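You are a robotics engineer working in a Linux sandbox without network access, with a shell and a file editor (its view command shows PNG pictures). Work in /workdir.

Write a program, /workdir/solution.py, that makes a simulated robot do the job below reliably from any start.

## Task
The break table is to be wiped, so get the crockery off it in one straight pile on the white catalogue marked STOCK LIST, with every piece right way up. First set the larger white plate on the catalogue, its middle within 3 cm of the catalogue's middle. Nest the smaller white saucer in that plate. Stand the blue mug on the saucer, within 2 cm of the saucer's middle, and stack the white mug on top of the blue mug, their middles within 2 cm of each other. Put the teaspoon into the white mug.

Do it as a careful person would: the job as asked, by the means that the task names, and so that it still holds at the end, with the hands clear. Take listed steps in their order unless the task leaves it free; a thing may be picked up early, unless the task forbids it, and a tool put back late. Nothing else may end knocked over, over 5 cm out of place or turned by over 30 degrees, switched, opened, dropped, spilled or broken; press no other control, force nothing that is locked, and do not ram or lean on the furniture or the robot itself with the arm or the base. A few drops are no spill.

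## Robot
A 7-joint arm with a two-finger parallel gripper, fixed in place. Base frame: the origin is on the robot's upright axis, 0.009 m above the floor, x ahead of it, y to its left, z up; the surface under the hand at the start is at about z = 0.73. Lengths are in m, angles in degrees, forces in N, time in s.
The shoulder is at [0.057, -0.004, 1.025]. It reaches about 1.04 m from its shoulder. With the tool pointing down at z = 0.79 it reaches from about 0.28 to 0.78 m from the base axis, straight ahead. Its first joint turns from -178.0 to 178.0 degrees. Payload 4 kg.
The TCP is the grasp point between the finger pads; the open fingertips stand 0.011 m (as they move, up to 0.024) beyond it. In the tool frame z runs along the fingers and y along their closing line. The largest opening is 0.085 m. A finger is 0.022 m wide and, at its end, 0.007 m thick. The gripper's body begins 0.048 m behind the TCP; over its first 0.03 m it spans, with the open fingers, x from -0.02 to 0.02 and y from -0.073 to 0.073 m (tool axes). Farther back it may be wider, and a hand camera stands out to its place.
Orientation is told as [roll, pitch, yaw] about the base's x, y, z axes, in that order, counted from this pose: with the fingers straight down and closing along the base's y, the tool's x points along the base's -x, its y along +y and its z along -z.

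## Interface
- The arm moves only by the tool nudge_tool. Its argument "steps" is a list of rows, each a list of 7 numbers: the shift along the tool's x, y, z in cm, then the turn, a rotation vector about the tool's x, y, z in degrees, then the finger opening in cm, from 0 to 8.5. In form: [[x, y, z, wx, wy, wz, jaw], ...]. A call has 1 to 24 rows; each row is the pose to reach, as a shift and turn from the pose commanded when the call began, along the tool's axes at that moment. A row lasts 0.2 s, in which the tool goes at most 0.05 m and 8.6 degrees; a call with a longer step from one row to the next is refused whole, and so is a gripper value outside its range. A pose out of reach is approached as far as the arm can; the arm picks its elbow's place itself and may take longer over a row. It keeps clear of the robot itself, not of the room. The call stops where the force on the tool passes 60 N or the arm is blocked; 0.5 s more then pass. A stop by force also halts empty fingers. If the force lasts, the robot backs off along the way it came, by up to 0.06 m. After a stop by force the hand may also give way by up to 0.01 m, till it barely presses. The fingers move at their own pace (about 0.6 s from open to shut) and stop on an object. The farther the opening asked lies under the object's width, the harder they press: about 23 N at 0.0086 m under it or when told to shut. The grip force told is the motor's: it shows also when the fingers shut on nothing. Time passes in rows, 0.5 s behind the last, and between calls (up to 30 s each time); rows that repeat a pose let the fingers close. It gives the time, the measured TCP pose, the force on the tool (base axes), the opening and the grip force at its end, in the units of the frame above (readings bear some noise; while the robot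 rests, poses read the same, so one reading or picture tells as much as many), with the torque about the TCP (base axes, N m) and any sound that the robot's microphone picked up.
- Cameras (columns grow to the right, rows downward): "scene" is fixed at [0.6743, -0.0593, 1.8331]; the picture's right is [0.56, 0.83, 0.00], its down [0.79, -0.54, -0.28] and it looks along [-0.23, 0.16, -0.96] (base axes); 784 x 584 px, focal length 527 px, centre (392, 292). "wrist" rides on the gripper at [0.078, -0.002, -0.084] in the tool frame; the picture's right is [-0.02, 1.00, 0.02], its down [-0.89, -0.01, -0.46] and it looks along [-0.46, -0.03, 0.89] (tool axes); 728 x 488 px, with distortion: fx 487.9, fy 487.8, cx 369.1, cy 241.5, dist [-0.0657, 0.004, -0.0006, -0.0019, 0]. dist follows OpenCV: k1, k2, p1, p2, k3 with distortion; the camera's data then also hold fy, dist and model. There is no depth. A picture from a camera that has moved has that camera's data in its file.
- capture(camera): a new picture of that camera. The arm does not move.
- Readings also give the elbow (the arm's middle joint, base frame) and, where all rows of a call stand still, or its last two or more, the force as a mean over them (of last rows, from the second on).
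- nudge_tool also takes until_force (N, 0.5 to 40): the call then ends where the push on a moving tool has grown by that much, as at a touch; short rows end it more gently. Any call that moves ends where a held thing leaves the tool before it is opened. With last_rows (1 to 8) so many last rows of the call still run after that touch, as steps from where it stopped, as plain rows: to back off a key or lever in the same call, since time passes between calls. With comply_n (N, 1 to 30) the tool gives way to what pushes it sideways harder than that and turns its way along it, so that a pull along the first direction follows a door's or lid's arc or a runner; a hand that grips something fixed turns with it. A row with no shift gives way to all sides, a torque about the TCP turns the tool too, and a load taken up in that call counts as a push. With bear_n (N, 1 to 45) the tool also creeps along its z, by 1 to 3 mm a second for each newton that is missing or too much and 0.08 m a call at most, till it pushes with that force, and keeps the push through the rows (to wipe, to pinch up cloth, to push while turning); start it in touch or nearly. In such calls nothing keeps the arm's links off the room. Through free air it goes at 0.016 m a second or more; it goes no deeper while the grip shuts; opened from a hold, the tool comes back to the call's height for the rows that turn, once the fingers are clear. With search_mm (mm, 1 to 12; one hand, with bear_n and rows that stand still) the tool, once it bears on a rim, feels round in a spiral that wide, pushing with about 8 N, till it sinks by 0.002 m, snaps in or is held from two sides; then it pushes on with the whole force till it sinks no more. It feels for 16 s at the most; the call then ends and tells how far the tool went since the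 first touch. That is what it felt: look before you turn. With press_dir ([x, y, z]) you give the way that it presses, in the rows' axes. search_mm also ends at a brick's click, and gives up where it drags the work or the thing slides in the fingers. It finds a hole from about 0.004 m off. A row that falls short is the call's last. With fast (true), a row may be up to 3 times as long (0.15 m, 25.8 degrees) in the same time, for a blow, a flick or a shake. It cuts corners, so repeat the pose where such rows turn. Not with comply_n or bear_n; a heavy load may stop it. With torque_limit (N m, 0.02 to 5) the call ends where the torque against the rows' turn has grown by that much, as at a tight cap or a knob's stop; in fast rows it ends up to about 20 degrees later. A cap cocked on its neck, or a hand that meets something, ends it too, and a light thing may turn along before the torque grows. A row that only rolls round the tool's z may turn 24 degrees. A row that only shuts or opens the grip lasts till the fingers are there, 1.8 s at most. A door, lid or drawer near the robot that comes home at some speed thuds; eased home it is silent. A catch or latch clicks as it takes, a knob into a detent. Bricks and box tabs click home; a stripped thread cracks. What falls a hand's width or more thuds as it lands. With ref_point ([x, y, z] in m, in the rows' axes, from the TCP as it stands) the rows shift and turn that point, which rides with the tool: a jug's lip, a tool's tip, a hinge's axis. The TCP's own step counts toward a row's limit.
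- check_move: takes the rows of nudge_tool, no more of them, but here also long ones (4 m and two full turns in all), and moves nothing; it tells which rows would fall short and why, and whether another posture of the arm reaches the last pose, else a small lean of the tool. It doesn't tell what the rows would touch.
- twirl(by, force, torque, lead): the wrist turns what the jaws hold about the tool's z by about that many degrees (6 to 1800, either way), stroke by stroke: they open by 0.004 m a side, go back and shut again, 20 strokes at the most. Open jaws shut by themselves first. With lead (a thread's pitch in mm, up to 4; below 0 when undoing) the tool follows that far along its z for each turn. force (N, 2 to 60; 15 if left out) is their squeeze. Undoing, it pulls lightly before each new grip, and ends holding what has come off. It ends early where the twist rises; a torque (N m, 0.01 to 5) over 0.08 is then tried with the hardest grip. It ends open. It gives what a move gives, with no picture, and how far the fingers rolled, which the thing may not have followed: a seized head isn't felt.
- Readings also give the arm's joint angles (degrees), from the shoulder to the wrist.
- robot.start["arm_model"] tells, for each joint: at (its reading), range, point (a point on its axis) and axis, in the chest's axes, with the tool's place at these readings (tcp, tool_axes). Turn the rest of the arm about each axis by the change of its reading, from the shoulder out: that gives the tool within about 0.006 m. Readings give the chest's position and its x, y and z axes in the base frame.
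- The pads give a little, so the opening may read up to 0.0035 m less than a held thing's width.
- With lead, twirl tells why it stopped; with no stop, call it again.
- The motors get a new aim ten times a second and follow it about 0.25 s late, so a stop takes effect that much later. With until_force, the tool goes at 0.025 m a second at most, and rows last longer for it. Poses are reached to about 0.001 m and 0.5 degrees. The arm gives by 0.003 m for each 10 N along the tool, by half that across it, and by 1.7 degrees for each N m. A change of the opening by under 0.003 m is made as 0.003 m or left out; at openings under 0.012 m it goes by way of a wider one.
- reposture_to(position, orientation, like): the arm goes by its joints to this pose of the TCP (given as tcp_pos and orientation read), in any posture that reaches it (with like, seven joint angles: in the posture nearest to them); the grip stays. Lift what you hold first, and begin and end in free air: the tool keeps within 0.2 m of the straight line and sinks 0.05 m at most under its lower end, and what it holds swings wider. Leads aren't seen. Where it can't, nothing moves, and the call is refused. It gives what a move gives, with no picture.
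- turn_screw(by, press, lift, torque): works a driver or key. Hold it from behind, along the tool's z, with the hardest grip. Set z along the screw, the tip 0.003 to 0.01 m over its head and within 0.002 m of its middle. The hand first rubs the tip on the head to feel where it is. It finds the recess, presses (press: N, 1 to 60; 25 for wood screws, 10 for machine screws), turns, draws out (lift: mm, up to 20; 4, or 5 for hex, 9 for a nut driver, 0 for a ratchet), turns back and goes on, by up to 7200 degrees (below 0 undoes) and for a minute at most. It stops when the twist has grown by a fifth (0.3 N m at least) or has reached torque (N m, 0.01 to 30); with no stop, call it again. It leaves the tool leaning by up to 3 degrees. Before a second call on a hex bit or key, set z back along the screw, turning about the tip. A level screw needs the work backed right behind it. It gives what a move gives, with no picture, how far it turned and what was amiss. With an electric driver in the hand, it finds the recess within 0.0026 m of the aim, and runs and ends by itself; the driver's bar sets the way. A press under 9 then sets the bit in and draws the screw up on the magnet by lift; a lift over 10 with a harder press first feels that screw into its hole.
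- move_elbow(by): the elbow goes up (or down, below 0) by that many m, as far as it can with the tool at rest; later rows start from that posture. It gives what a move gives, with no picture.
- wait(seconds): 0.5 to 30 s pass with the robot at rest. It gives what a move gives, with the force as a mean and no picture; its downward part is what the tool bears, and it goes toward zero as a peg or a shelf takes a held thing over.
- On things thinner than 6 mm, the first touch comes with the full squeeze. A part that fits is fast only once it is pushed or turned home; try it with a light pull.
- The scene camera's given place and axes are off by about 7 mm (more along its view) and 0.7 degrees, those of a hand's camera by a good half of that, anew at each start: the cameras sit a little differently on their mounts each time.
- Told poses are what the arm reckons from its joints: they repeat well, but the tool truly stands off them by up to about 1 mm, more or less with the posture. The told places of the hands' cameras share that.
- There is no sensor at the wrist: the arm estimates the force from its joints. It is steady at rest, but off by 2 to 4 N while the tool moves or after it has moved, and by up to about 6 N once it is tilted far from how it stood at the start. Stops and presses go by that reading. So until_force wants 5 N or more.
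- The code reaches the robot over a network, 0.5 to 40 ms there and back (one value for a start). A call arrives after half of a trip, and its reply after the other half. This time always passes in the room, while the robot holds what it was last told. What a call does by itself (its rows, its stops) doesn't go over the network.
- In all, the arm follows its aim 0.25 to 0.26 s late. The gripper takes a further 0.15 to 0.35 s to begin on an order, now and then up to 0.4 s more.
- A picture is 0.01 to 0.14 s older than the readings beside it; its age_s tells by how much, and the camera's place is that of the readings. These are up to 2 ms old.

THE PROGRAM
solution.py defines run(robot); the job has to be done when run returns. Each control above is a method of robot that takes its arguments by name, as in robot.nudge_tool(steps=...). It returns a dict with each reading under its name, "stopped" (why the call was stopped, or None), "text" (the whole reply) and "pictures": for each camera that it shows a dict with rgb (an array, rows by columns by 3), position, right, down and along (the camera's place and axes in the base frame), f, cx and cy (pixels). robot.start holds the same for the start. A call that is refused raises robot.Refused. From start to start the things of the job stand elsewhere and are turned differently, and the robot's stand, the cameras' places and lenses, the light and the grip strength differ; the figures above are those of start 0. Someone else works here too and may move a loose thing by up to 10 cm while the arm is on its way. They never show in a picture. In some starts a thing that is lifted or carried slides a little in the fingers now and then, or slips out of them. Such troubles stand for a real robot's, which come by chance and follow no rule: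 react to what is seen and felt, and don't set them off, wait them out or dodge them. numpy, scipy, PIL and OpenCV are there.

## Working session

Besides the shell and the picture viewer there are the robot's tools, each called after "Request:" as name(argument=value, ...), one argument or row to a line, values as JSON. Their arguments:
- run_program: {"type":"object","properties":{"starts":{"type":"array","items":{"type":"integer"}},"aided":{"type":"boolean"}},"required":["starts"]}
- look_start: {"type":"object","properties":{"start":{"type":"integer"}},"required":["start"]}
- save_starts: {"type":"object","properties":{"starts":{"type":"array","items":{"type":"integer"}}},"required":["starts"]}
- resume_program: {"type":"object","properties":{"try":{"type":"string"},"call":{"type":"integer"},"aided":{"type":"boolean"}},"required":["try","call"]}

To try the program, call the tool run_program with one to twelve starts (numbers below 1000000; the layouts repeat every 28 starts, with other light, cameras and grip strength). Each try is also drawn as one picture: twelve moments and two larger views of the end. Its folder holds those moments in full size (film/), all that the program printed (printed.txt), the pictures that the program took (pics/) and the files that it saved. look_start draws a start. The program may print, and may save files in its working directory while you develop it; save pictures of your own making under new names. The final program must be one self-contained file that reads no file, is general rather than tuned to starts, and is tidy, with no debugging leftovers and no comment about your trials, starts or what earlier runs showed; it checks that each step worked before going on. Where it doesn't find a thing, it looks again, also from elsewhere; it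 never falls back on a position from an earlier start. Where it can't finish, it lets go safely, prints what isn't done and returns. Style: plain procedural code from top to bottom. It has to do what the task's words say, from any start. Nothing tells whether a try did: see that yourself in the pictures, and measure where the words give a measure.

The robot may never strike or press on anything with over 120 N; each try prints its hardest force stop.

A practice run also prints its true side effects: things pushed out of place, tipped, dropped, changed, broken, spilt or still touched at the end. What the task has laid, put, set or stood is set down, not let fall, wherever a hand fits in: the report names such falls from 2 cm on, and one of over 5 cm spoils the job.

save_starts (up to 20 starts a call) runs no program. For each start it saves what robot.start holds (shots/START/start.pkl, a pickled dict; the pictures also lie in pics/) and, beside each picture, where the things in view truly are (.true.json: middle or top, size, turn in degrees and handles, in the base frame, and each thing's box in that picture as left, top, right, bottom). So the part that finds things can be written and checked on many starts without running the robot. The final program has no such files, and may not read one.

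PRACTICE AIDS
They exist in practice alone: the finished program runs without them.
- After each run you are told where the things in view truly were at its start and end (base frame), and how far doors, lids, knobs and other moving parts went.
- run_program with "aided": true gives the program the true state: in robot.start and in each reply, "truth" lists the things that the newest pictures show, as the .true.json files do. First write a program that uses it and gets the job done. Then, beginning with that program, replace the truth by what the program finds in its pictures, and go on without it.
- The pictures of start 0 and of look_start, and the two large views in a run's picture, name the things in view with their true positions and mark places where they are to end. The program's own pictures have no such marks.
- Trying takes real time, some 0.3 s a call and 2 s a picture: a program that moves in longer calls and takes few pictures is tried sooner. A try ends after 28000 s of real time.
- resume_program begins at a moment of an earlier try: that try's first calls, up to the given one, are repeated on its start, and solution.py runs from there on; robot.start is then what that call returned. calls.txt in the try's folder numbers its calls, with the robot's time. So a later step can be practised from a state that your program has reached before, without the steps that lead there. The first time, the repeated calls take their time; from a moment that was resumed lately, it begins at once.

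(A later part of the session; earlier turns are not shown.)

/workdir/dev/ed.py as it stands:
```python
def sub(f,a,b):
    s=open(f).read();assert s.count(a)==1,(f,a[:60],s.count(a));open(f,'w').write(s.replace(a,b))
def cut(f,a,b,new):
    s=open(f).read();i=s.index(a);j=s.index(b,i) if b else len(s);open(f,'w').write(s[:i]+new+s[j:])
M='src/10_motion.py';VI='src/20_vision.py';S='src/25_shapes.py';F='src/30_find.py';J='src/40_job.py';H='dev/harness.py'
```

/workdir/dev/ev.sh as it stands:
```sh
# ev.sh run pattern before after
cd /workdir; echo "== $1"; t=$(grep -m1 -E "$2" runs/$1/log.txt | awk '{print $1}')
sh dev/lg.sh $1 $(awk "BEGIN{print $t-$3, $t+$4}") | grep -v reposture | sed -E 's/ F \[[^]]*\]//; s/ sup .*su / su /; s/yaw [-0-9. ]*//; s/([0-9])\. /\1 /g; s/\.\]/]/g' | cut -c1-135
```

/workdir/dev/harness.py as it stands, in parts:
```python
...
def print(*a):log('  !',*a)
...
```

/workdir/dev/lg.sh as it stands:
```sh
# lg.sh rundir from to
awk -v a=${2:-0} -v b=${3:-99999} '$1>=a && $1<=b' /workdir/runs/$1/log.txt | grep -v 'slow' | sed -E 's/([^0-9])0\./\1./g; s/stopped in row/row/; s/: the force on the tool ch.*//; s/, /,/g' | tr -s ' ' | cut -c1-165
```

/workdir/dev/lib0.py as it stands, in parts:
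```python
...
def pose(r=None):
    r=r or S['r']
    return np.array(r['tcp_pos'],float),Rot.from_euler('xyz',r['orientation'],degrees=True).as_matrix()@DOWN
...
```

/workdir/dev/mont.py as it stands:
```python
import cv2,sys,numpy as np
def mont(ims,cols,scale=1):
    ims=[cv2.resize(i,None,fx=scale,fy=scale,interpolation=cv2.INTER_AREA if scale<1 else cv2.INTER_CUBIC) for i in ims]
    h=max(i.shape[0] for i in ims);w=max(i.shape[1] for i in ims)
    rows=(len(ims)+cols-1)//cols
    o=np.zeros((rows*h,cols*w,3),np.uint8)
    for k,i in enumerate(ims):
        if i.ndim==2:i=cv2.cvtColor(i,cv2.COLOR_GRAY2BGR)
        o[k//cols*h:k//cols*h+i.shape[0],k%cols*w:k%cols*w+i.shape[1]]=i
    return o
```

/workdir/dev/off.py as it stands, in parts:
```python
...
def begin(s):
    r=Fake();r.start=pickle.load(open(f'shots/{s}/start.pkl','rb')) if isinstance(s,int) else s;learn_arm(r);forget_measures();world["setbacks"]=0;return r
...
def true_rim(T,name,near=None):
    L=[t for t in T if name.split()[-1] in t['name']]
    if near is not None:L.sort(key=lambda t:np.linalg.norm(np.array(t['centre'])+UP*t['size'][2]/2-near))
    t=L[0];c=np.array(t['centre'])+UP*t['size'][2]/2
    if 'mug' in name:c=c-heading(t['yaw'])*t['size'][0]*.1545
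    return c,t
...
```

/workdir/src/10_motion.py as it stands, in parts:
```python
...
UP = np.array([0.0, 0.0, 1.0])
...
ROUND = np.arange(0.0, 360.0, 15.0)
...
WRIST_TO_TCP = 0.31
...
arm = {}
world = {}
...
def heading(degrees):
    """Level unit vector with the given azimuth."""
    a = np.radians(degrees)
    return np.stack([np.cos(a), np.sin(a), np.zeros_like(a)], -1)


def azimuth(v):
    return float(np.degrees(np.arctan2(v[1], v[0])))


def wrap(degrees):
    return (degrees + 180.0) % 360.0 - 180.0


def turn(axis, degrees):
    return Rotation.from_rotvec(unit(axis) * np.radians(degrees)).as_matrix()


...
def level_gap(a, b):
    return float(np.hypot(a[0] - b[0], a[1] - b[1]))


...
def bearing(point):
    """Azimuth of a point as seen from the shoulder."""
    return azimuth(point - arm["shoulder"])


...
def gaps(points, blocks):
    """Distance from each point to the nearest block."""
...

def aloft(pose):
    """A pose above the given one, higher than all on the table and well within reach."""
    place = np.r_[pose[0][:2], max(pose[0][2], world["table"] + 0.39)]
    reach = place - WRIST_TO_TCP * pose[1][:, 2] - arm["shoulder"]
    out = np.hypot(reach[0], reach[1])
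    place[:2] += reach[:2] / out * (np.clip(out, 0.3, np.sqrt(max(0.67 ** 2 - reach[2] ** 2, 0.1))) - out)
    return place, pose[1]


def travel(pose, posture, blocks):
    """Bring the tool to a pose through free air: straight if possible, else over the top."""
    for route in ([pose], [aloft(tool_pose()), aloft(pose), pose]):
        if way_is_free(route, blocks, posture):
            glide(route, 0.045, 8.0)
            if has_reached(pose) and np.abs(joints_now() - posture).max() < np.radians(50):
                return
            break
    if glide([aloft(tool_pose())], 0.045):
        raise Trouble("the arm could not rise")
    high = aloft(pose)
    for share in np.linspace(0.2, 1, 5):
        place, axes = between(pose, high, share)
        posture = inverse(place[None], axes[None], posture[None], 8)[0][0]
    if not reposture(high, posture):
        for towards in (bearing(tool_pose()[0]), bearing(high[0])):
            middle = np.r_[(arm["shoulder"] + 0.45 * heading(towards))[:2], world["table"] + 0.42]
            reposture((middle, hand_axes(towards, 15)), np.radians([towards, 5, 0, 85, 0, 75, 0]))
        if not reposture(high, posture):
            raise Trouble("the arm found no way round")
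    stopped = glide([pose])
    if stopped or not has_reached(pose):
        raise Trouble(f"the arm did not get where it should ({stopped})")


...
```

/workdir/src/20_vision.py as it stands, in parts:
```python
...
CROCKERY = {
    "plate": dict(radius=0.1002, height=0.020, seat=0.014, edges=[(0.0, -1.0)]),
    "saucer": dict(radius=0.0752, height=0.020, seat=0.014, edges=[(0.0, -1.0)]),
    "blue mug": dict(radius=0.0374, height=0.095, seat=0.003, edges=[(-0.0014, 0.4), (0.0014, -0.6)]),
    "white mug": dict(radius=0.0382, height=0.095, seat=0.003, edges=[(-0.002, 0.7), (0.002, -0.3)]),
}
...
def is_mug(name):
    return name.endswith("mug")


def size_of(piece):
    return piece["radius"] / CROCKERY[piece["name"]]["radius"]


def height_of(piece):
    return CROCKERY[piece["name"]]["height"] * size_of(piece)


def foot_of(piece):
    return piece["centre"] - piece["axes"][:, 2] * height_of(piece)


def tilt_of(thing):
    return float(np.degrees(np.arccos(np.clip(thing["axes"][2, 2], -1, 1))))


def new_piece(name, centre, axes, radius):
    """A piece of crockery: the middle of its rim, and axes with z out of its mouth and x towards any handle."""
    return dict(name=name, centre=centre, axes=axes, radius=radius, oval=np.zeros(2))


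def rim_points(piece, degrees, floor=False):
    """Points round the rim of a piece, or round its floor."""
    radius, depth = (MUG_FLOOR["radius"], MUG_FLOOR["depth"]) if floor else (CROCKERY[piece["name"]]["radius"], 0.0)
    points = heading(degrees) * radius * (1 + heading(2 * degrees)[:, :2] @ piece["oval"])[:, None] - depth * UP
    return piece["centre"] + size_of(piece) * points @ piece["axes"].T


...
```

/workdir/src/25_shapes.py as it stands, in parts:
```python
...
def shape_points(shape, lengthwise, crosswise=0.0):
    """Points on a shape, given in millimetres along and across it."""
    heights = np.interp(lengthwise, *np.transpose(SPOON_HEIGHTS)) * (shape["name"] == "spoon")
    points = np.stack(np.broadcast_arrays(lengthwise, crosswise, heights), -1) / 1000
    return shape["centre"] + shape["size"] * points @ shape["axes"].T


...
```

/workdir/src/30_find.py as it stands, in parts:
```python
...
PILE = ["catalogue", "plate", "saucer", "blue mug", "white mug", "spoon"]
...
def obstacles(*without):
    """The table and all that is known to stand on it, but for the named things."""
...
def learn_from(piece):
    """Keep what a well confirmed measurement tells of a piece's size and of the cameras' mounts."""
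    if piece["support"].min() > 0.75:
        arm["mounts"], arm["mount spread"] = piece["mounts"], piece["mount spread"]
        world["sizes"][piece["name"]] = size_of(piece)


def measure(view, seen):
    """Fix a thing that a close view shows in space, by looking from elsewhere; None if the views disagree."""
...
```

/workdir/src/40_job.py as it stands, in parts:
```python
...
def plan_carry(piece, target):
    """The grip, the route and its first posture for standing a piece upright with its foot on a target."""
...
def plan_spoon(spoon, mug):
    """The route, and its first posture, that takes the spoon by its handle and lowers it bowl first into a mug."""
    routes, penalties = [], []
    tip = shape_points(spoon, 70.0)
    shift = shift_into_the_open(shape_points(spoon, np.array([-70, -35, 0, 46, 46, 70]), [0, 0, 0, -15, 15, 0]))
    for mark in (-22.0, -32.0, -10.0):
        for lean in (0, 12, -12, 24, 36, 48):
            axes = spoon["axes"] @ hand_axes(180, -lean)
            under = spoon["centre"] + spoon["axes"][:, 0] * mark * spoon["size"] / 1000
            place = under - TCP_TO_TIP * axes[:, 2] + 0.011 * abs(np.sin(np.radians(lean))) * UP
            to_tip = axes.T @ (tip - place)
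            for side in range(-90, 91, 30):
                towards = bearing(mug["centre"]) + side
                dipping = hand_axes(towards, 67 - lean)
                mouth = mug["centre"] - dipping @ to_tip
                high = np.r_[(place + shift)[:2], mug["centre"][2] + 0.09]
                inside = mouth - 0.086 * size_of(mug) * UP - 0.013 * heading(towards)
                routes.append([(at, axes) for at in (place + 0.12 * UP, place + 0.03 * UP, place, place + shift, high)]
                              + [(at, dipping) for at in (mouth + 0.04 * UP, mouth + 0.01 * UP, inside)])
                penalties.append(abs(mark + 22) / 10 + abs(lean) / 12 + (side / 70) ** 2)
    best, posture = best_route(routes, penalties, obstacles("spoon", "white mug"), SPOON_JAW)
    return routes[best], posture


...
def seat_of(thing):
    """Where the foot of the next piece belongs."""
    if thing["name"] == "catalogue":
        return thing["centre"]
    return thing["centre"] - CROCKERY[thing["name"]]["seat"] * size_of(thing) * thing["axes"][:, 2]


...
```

```bash
cd /workdir && rm -rf src_v2 && cp -r src src_v2; sh dev/ev.sh 018_start44 'no room' 30 1; grep -E 'table|clutter' runs/018_start44/log.txt; for s in 46 49 51 42 45; do echo == $s; grep -E 'FAILED|slow' runs/018_start$s/log.txt | cut -c1-150; done; grep -h ' table ' runs/018_*/log.txt | tr -d '[]' | awk '{printf "%.0f ",($3-$4)*1000}'; echo; grep -h 'measure .* spoon' runs/018_*/log.txt | sed -E 's/.*err \[([^]]*)\] tilt ([^ ]*).*size/\1 \2/' | tr -s ' ' | tr '\n' ';'
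```

```text
== 018_start44
 448.4 measure 54 spoon [.547,-.415,.763] err [.4 1.4 1.1] tilt .0/0 su .0 size 1.044
 448.4 ! Setback with the spoon: no room for the hand
  25.9 table 0.7675 [0.762]
  76.7 table 0.7675 [0.762]
  76.7 clutter 144 [0.66 0.16 0.81] [0.8  0.3  0.97]
== 46
  25.9 slow sightings 7
  25.9 slow sightings 6
  25.9 slow sightings 8
  25.9 slow sightings 8
  25.9 slow sightings 8
  25.9 slow spot 37
  25.9 slow spot 13
 438.5 inspect FAILED spoon [0.39 0.55 0.74] 42
 438.5 slow inspect 7
 456.3 slow spot 17
 505.2 slow inspect 6
== 49
  25.5 slow sightings 9
  25.5 slow sightings 6
  25.5 slow sightings 7
  25.5 slow sightings 8
  25.5 slow spot 31
  25.5 slow spot 14
 420.1 slow inspect 6
== 51
  27.8 slow sightings 9
  27.8 slow spot 9
  27.8 slow spot 15
 277.8 measure 27 FAILED blue mug [0.458, 0.454, 0.807] err [-7.2 43.5 -7. ] tilt 3.1/0 yaw 83 sup [1.] su 0.0 size 1.000
 421.6 slow inspect 6
== 42
  28.1 slow sightings 8
  28.1 slow spot 8
  28.1 slow spot 14
 397.2 slow inspect 7
== 45
  27.0 slow sightings 8
  27.0 slow spot 8
  27.0 slow spot 13
-3 -2 -3 -3 8 3 21 14 5 5 -3 1 16 5 2 4 7 4 12 3 6 5 3 6 
-1.2 1.6 -4.4 0.0/0 1.063;-0.3 1. 0. 0.0/0 1.010;-0.8 1.9 -6.2 0.0/0 1.020;-1.3 1.2 -3.7 0.0/0 1.041;0.4 1.4 1.1 0.0/0 1.044;0.8 1.2 0.5 0.0/0 1.048;0.9 1.3 1. 0.0/0 1.043;0.9 1.2 0.5 0.0/0 1.050;0.6 0.5 0. 0.0/0 1.034; 0.2 1.5 11.3 0.0/0 1.006;-4.3 0.5 9.4 0.0/0 0.967;-1.4 0.2 -2.9 0.0/0 1.024;-1.3 0.3 -3.4 0.0/0 1.018;-0.8 4.5 -4.1 0.0/0 0.998;-1.5 2.4 0.6 0.0/0 0.995;-1. 0.4 1.1 0.0/0 0.977; 1. 3.7 -3.4 0.0/0 1.008;-0.3 1.2 -7.5 0.0/0 1.010;
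```

```bash
cd /workdir && python3 - <<'E'
exec(open('dev/ed.py').read())
cut(M,'def aloft(pose):','def travel(','''def aloft(pose, height=None):
    """A pose above the given one, well within reach: at that height, or else higher than all on the table."""
    place = np.r_[pose[0][:2], max(pose[0][2], height or world["table"] + 0.39)]
    reach = place - WRIST_TO_TCP * pose[1][:, 2] - arm["shoulder"]
    out = np.hypot(reach[0], reach[1])
    place[:2] += reach[:2] / out * (np.clip(out, 0.3, np.sqrt(max(0.67 ** 2 - reach[2] ** 2, 0.1))) - out)
    return place, pose[1]


''')
sub(J,'''                high = np.r_[(place + shift)[:2], mug["centre"][2] + 0.09]
''','')
sub(J,'''            to_tip = axes.T @ (tip - place)
''','''            to_tip, high = axes.T @ (tip - place), aloft((place + shift, axes), mug["centre"][2] + 0.09)[0]
''')
sub(F,'''    """Keep what a well confirmed measurement tells of a piece's size and of the cameras' mounts."""''','''    """Keep what a well confirmed measurement tells of a piece's size, the cameras' mounts and the table's height."""''')
sub(F,'''        world["sizes"][piece["name"]] = size_of(piece)
''','''        world["sizes"][piece["name"]] = size_of(piece)
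        if is_mug(piece["name"]) and tilt_of(piece) < 4 and abs(foot_of(piece)[2] - world["table"]) < 0.025:
            world["table"] = foot_of(piece)[2]
''')
E
cat > dev/t16.py <<'E'
exec(open('dev/off.py').read())
import collections
rng=np.random.default_rng(int(sys.argv[3])*2+int(sys.argv[1]));WHAT=sys.argv[2].split(',');C=collections.Counter()
def truth(s):
    T={}
    for d in sorted(glob.glob('runs/01[1268]_start*')):
        if int(d.split('start')[1])%28==s:
            P=pickle.load(open(d+'/p.pkl','rb'));return P[7]['truth'],int(d.split('start')[1])
def build(T):
    g=lambda n:[t for t in T if n in t['name']];sp=g('spoon')[0];cat=g('stock')[0];k=cat['size'][0]/.3
    th={n:new_piece(n,true_rim(T,n)[0],np.eye(3),CROCKERY[n]['radius']*k) for n in('plate','saucer')}
    for n,d in(('blue mug','saucer'),('white mug','plate')):
        c,t=true_rim(T,n,th[d]['centre']);th[n]=new_piece(n,c,turn(UP,t['yaw']),CROCKERY[n]['radius']*k)
    th['catalogue']=dict(name='catalogue',centre=np.r_[cat['centre'][:2],cat['foot_top_z'][1]],axes=turn(UP,cat['yaw']),size=k)
    th['spoon']=dict(name='spoon',centre=np.r_[sp['centre'][:2],sp['foot_top_z'][0]],axes=turn(UP,sp['yaw']),size=k)
    pts=np.zeros((0,3))
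    for b in g('pencil box'):
        h=np.array(b['size'][:2] if b['foot_top_z'][1]-b['foot_top_z'][0]<.12 else [.09,.09])/2
        pts=np.array([np.r_[b['centre'][:2],b['foot_top_z'][1]+.01]+turn(UP,b['yaw'])@[x,y,0] for x in np.arange(-h[0],h[0]+.01,.02) for y in np.arange(-h[1],h[1]+.01,.02)])
    world.update(table=sp['foot_top_z'][0],things=th,clutter=pts,setbacks=0);return th
_b=best_route
def best_route(R,Pn,*a):
    r=_b(R,Pn,*a);world['pen']=Pn[r[0]];return r
for s in range(int(sys.argv[1]),28,2):
    r=truth(s)
    if not r:continue
    begin(s);th=build(r[0])
    for k in range(1,6):
        n=PILE[k];base=th[n];tgt=seat_of(th[PILE[k-1]])
        for rep in range((1 if k<3 else 4 if k<5 else 8)*(n.split()[-1] in WHAT)):
            while rep:
                p=dict(base,centre=base['centre']+rng.uniform(.05,.1)*heading(rng.uniform(0,360)),axes=turn(UP,rng.uniform(0,360) if k==5 else rng.uniform(-20,20))@base['axes'])
                pts=shape_points(p,np.linspace(-70,70,8)) if k==5 else np.r_[rim_points(p,ROUND),[p['centre']+.075*p['axes'][:,0]]]-.06*UP
                if gaps(pts,obstacles(n)[1:]).min()>.012:th[n]=p;break
            try:plan_spoon(th[n],th['white mug']) if k==5 else plan_carry(th[n],tgt);C[n]+=1;C[n+' pen>2']+=world['pen']>2
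            except Trouble as e:C[n+' FAIL']+=1;print(s,n,rep,e,'r %.2f b %.0f yaw %.0f gap %.2f'%(level_gap(th[n]['centre'],arm['shoulder']),bearing(th[n]['centre']),wrap(azimuth(th[n]['axes'][:,0])-bearing(th[n]['centre'])),gaps(th[n]['centre'],obstacles(n)[1:])))
        if k<5:th[n]=dict(base,centre=tgt+height_of(base)*UP,axes=turn(UP,[0,0,0,-25,35][k])@base['axes'])
print(dict(C))
E
time (OMP_NUM_THREADS=1 python3 dev/t16.py 0 mug,spoon 0 & OMP_NUM_THREADS=1 python3 dev/t16.py 1 mug,spoon 0; wait)
```

```text
14 spoon 1 no room for the hand r 0.52 b 7 yaw 106 gap 0.03
{'blue mug': 56, 'blue mug pen>2': 0, 'white mug': 56, 'white mug pen>2': 0, 'spoon': 111, 'spoon pen>2': 0, 'spoon FAIL': 1}
11 spoon 2 no room for the hand r 0.73 b 4 yaw -86 gap 0.15
{'blue mug': 56, 'blue mug pen>2': 0, 'white mug': 56, 'white mug pen>2': 0, 'spoon': 111, 'spoon pen>2': 1, 'spoon FAIL': 1}
real	2m39.395s
user	5m6.296s
sys	0m4.741s
```

```bash
cd /workdir && ls && wc -l src/*.py && cat src/10_motion.py
```

```text
__pycache__
dev
pics
runs
shots
solution.py
src
src_v1
src_v2
start0
  354 src/10_motion.py
  378 src/20_vision.py
  161 src/25_shapes.py
  251 src/30_find.py
  368 src/40_job.py
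 1512 total
from collections import Counter
from itertools import product

import cv2
import numpy as np
from scipy.spatial.transform import Rotation

UP = np.array([0.0, 0.0, 1.0])
TOOL_DOWN = np.diag([-1.0, 1.0, -1.0])
ROUND = np.arange(0.0, 360.0, 15.0)
WIDE_OPEN = 0.085
WRIST_TO_TCP = 0.31
TCP_TO_TIP = 0.0235

# What is known about the robot, and about the things on the table.
arm = {}
world = {}


class Trouble(Exception):
    """A step did not work as it should."""


# ---------------------------------------------------------------- geometry

def unit(v):
    v = np.asarray(v, float)
    return v / np.maximum(np.linalg.norm(v, axis=-1, keepdims=True), 1e-12)


def heading(degrees):
    """Level unit vector with the given azimuth."""
    a = np.radians(degrees)
    return np.stack([np.cos(a), np.sin(a), np.zeros_like(a)], -1)


def azimuth(v):
    return float(np.degrees(np.arctan2(v[1], v[0])))


def wrap(degrees):
    return (degrees + 180.0) % 360.0 - 180.0


def turn(axis, degrees):
    return Rotation.from_rotvec(unit(axis) * np.radians(degrees)).as_matrix()


def turn_between(a, b):
    """Rotation vector, in degrees and in a's axes, that takes axes a to axes b."""
    return np.degrees(Rotation.from_matrix(a.T @ b).as_rotvec())


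def level_gap(a, b):
    return float(np.hypot(a[0] - b[0], a[1] - b[1]))


def apart(things, distance):
    """The things, but for those that lie within a distance of an earlier one."""
    kept = []
    for thing in things:
        if all(np.linalg.norm(thing["centre"] - other["centre"]) > distance for other in kept):
            kept.append(thing)
    return kept


def hand_axes(towards, lean, roll=0.0):
    """Tool axes with the fingers leaning from straight down towards an azimuth; camera on top at roll 0."""
    return turn(UP, towards) @ turn([0, 1, 0], -lean) @ np.diag([1.0, -1.0, -1.0]) @ turn(UP, roll)


def between(a, b, share):
    """The pose that lies a share of the way from pose a to pose b."""
    spin = Rotation.from_rotvec(np.radians(turn_between(a[1], b[1])) * share).as_matrix()
    return a[0] + (b[0] - a[0]) * share, a[1] @ spin


# ---------------------------------------------------------------- arm model

def learn_arm(robot):
    start = robot.start
    model = start["arm_model"]
    chest, axes = np.array(start["chest position"]), np.array(start["chest axes"])
    arm.update(robot=robot, reading=start, jaw=WIDE_OPEN,
               points=np.array(model["point"]) @ axes + chest, axes=unit(model["axis"]) @ axes,
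               zero=np.radians(model["at"]), limits=np.radians(model["range"]),
               tcp=np.array(model["tcp"]) @ axes + chest, tool=(np.array(model["tool_axes"]) @ axes).T)
    arm["shoulder"] = arm["points"][1]


def tool_pose():
    reading = arm["reading"]
    axes = Rotation.from_euler("xyz", reading["orientation"], degrees=True).as_matrix() @ TOOL_DOWN
    return np.array(reading["tcp_pos"], float), axes


def joints_now():
    return np.radians(arm["reading"]["joint angles"])


def bearing(point):
    """Azimuth of a point as seen from the shoulder."""
    return azimuth(point - arm["shoulder"])


def forward(joints):
    """Tool place, tool axes, joint points and joint axes for a batch of postures."""
    spin, shift = np.tile(np.eye(3), (len(joints), 1, 1)), np.zeros((len(joints), 3))
    points, axes = [], []
    for point, axis, change in zip(arm["points"], arm["axes"], (joints - arm["zero"]).T):
        points.append(spin @ point + shift)
        axes.append(spin @ axis)
        spin = spin @ Rotation.from_rotvec(change[:, None] * axis).as_matrix()
        shift = points[-1] - spin @ point
    return spin @ arm["tcp"] + shift, spin @ arm["tool"], np.stack(points, 1), np.stack(axes, 1)


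def inverse(places, tools, joints, rounds):
    """Postures near the given ones that reach a batch of poses, and which of them do."""
    for _ in range(rounds):
        place, tool, points, axes = forward(joints)
        twist = Rotation.from_matrix(tools @ tool.transpose(0, 2, 1)).as_rotvec()
        error = np.hstack([places - place, 0.3 * twist])
        jacobian = np.concatenate([np.cross(axes, place[:, None] - points), 0.3 * axes], 2)
        normal = jacobian.transpose(0, 2, 1) @ jacobian + 2e-4 * np.eye(6)
        step = (jacobian @ np.linalg.solve(normal, error[..., None]))[..., 0]
        step /= np.maximum(1.0, np.abs(step).max(1, keepdims=True) / 0.45)
        joints = np.clip(joints + step, *arm["limits"].T)
    return joints, np.linalg.norm(error, axis=1) < 0.002


def hand_balls(jaw):
    """Balls (x, y, z, radius in tool axes) that cover the hand behind its fingertips."""
    side = jaw / 2
    balls = [(0.08, 0, -0.10, 0.036), (0.045, 0, -0.125, 0.03), (0, 0, -0.10, 0.042)]
    balls += [(0, 0, z, 0.048) for z in (-0.15, -0.20, -0.25, -0.31)]
    for sign in (-1, 1):
        balls += [(0, sign * (side + 0.008), -0.025, 0.014), (0, sign * (side * 0.5 + 0.028), -0.065, 0.024)]
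    return np.array(balls)


def block(centre, radius, top, along=0.0, half=(0.0, 0.0)):
    """An obstacle that reaches up to a top: a rectangle, lying along an azimuth, widened by a radius."""
    return [centre[0], centre[1], radius, top, along, *half]


def gaps(points, blocks):
    """Distance from each point to the nearest block."""
    x, y, radius, top, along, length, width = np.transpose(blocks)
    offset = (points[..., :1] - x + 1j * (points[..., 1:2] - y)) * np.exp(-1j * np.radians(along))
    aside = np.hypot(np.maximum(np.abs(offset.real) - length, 0), np.maximum(np.abs(offset.imag) - width, 0)) - radius
    above = points[..., 2:] - top
    return (np.hypot(np.maximum(aside, 0), np.maximum(above, 0)) + np.minimum(np.maximum(aside, above), 0)).min(-1)


def hand_gap(places, tools, blocks, jaw):
    """Least distance from the hand to the blocks, for a batch of poses."""
    balls = hand_balls(jaw)
    return (gaps(places[..., None, :] + balls[:, :3] @ np.swapaxes(tools, -1, -2), blocks) - balls[:, 3]).min(-1)


def clearance(joints, blocks, jaw):
    """Least distance from hand and forearm to the blocks, for a batch of postures."""
    place, tool, points, _ = forward(joints)
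    share = np.linspace(0, 0.8, 5)[:, None]
    forearm = points[:, 3:4] * (1 - share) + points[:, 5:6] * share
    return np.minimum(hand_gap(place, tool, blocks, jaw), gaps(forearm, blocks).min(1) - 0.06)


def strain(joints):
    """How awkward postures are: near a joint's end, stretched out, or with the elbow swung aside."""
    room = np.degrees(np.minimum(joints - arm["limits"][:, 0], arm["limits"][:, 1] - joints))
    wanted = np.array([50, 30, 50, 18, 40, 20, 35])
    cost = 4 * (np.maximum(0, 1 - room / wanted) ** 2).sum(1)
    cost += 4 * np.maximum(0, 1 - np.degrees(joints[:, 3]) / 50) ** 2
    cost += 0.6 * np.maximum(0, 1 - np.abs(np.degrees(joints[:, 5])) / 20) ** 2
    points = forward(joints)[2] - arm["shoulder"]
    swing = (unit(np.cross(points[:, 5], UP)) * points[:, 3]).sum(1)
    return cost + (swing / 0.25) ** 2


def follow(joints, places, tools, blocks, jaw):
    """Lead postures along routes in thought: the cost of each route, and its last posture."""
    joints, cost, worst = joints.copy(), np.zeros(len(joints)), np.zeros(len(joints))
    for k in range(places.shape[1]):
        live = np.flatnonzero(np.isfinite(cost))
        if not len(live):
            break
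        after, reached = inverse(places[live, k], tools[live, k], joints[live], 7)
        gap = clearance(after, blocks, jaw)
        worst[live] = np.maximum(worst[live], strain(after) + 2 * np.maximum(0, 1 - gap / 0.025) ** 2)
        cost[live] += np.where(reached & (gap > 0), 0.3 * np.abs(after - joints[live]).max(1) ** 2, np.inf)
        joints[live] = after
    return cost + worst, joints


def has_room(pose, blocks, jaw):
    """Whether a pose is within the arm's length, and the hand clear of the blocks there."""
    wrist = pose[0] - WRIST_TO_TCP * pose[1][:, 2]
    return np.linalg.norm(wrist - arm["shoulder"]) < 0.73 and hand_gap(*pose, blocks, jaw) > 0


def filled_in(route, count):
    """A route with so many more poses, put in where its legs are longest."""
    legs = list(zip(route, route[1:]))
    lengths = np.array([np.linalg.norm(b[0] - a[0]) + np.linalg.norm(turn_between(a[1], b[1])) / 300 for a, b in legs])
    parts = np.ones(len(legs), int)
    for _ in range(count):
        parts[np.argmax(lengths / parts)] += 1
    return route[:1] + [between(a, b, (k + 1) / n) for (a, b), n in zip(legs, parts) for k in range(n)]


def best_route(routes, penalties, blocks, jaw):
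    """Index and first posture of the handiest of some equally long lists of poses; setbacks vary the choice."""
    setbacks = world["setbacks"]
    penalties = penalties + np.clip(setbacks - 1, 0, 2) * np.random.default_rng(setbacks).random(len(routes))
    hopeful, places, tools = [], [], []
    for k in np.argsort(penalties):
        if len(hopeful) < 100 and all(has_room(pose, blocks, jaw) for pose in routes[k]):
            poses = filled_in(routes[k], 2 * len(routes[k]) - 2)
            hopeful.append(k)
            places.append([pose[0] for pose in poses])
            tools.append([pose[1] for pose in poses])
    if not hopeful:
        raise Trouble("no room for the hand")
    wrists = np.radians([[0, 50, 0], [0, -50, 0], [80, 50, -80], [-80, 50, 80], [80, -50, -80], [-80, -50, 80],
                         [0, 60, 140], [0, 60, -140]])
    owner, places, tools = (np.repeat(values, len(wrists), 0) for values in (hopeful, places, tools))
    reach = places[:, 0] - WRIST_TO_TCP * tools[:, 0, :, 2] - arm["shoulder"]
    joints = np.zeros((len(owner), 7))
    joints[:, 0] = np.arctan2(reach[:, 1], reach[:, 0])
    joints[:, 1], joints[:, 3] = np.radians(30), np.radians(95)
    joints[:, 4:] = np.tile(wrists, (len(hopeful), 1))
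    joints, reached = inverse(places[:, 0], tools[:, 0], joints, 20)
    cost = np.full(len(owner), np.inf)
    cost[reached] = follow(joints[reached], places[reached], tools[reached], blocks, jaw)[0]
    cost += penalties[owner] + 0.05 * np.abs(joints - joints_now()).max(1)
    best = int(np.argmin(cost))
    if not np.isfinite(cost[best]):
        raise Trouble("no free way for the arm")
    return int(owner[best]), joints[best]


# ---------------------------------------------------------------- moving

def send(poses, jaws=None, **options):
    """Run poses as rows; returns why the arm stopped early, or None."""
    jaws = [arm["jaw"]] * len(poses) if jaws is None else jaws
    for k in range(0, len(poses), 24):
        place, axes = tool_pose()
        rows = [[float(v) for v in (*(axes.T @ (p - place) * 100), *turn_between(axes, a), jaw * 100)]
                for (p, a), jaw in zip(poses[k:k + 24], jaws[k:k + 24])]
        arm["reading"] = arm["robot"].nudge_tool(steps=rows, **options)
        arm["jaw"] = rows[-1][6] / 100
        if arm["reading"]["stopped"]:
            return arm["reading"]["stopped"]
    return None


def glide(route, stride=0.04, swing=7.0, **options):
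    """Go through the poses of a route, with a soft start and end."""
    route = [tool_pose()] + list(route)
    lengths = [max(np.linalg.norm(b[0] - a[0]) / stride, np.linalg.norm(turn_between(a[1], b[1])) / swing, 1e-6)
               for a, b in zip(route, route[1:])]
    marks = np.r_[0, np.cumsum(lengths)]
    calls = int(np.ceil(marks[-1] / 21))
    count = int(np.ceil(marks[-1] / calls)) + 3
    pace = np.tile(np.minimum(4, np.minimum(np.arange(count) + 1, count - np.arange(count))), calls)
    poses = []
    for at in np.interp(np.cumsum(pace) / pace.sum() * marks[-1], marks, np.arange(len(marks))):
        leg = min(int(at), len(lengths) - 1)
        poses.append(between(route[leg], route[leg + 1], at - leg))
    return send(poses, **options)


def creep(shift, stride=0.001, force=5.0):
    """Shift the tool slowly until it touches something; tells whether it did."""
    place, axes = tool_pose()
    count = max(1, int(np.ceil(np.linalg.norm(shift) / stride)))
    return bool(send([(place + shift * (k + 1) / count, axes) for k in range(count)], until_force=force))


def set_jaw(opening):
    send([tool_pose()] * 3, [opening] * 3)


def reposture(pose, posture):
    """Swing the arm by its joints to a pose in free air, or to one close by; tells whether it went."""
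    angles = Rotation.from_matrix(pose[1] @ TOOL_DOWN).as_euler("xyz", degrees=True)
    for shift in ([0, 0, 0], [3, 0, 0], [0, 0, -2.5], [0, 3, 0], [0, -3, 0], [6, 0, -2], [-3, 0, 0]):
        place = pose[0] + turn(UP, bearing(pose[0])) @ shift / 100
        try:
            arm["reading"] = arm["robot"].reposture_to(position=place.tolist(), orientation=angles.tolist(),
                                                       like=np.degrees(posture).tolist())
        except arm["robot"].Refused:
            continue
        return not arm["reading"]["stopped"]
    return False


def way_is_free(route, blocks, posture=None):
    """Whether the arm can glide along a route from where it is, ending near the given posture."""
    route, poses = [tool_pose()] + route, []
    for a, b in zip(route, route[1:]):
        count = 1 + int(max(np.linalg.norm(b[0] - a[0]) / 0.04, np.linalg.norm(turn_between(a[1], b[1])) / 12))
        poses += [between(a, b, (k + 1) / count) for k in range(count)]
    places, tools = np.array([[pose[0] for pose in poses]]), np.array([[pose[1] for pose in poses]])
    tips = places[0, :-1] + TCP_TO_TIP * tools[0, :-1, :, 2]
    if (gaps(tips, blocks) < 0.012 + arm["jaw"] / 2).any():
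        return False
    cost, last = follow(joints_now()[None], places, tools, blocks, arm["jaw"])
    if posture is None:
        return cost[0] < 5
    allowed = 2.5 + strain(np.array([joints_now(), posture])).max()
    return cost[0] < allowed and np.abs(last[0] - posture).max() < np.radians(35)


def aloft(pose, height=None):
    """A pose above the given one, well within reach: at that height, or else higher than all on the table."""
    place = np.r_[pose[0][:2], max(pose[0][2], height or world["table"] + 0.39)]
    reach = place - WRIST_TO_TCP * pose[1][:, 2] - arm["shoulder"]
    out = np.hypot(reach[0], reach[1])
    place[:2] += reach[:2] / out * (np.clip(out, 0.3, np.sqrt(max(0.67 ** 2 - reach[2] ** 2, 0.1))) - out)
    return place, pose[1]


def travel(pose, posture, blocks):
    """Bring the tool to a pose through free air: straight if possible, else over the top."""
    for route in ([pose], [aloft(tool_pose()), aloft(pose), pose]):
        if way_is_free(route, blocks, posture):
            glide(route, 0.045, 8.0)
            if has_reached(pose) and np.abs(joints_now() - posture).max() < np.radians(50):
                return
            break
    if glide([aloft(tool_pose())], 0.045):
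        raise Trouble("the arm could not rise")
    high = aloft(pose)
    for share in np.linspace(0.2, 1, 5):
        place, axes = between(pose, high, share)
        posture = inverse(place[None], axes[None], posture[None], 8)[0][0]
    if not reposture(high, posture):
        for towards in (bearing(tool_pose()[0]), bearing(high[0])):
            middle = np.r_[(arm["shoulder"] + 0.45 * heading(towards))[:2], world["table"] + 0.42]
            reposture((middle, hand_axes(towards, 15)), np.radians([towards, 5, 0, 85, 0, 75, 0]))
        if not reposture(high, posture):
            raise Trouble("the arm found no way round")
    stopped = glide([pose])
    if stopped or not has_reached(pose):
        raise Trouble(f"the arm did not get where it should ({stopped})")


def has_reached(pose):
    place, axes = tool_pose()
    return np.linalg.norm(place - pose[0]) < 0.008 and np.linalg.norm(turn_between(axes, pose[1])) < 3
```

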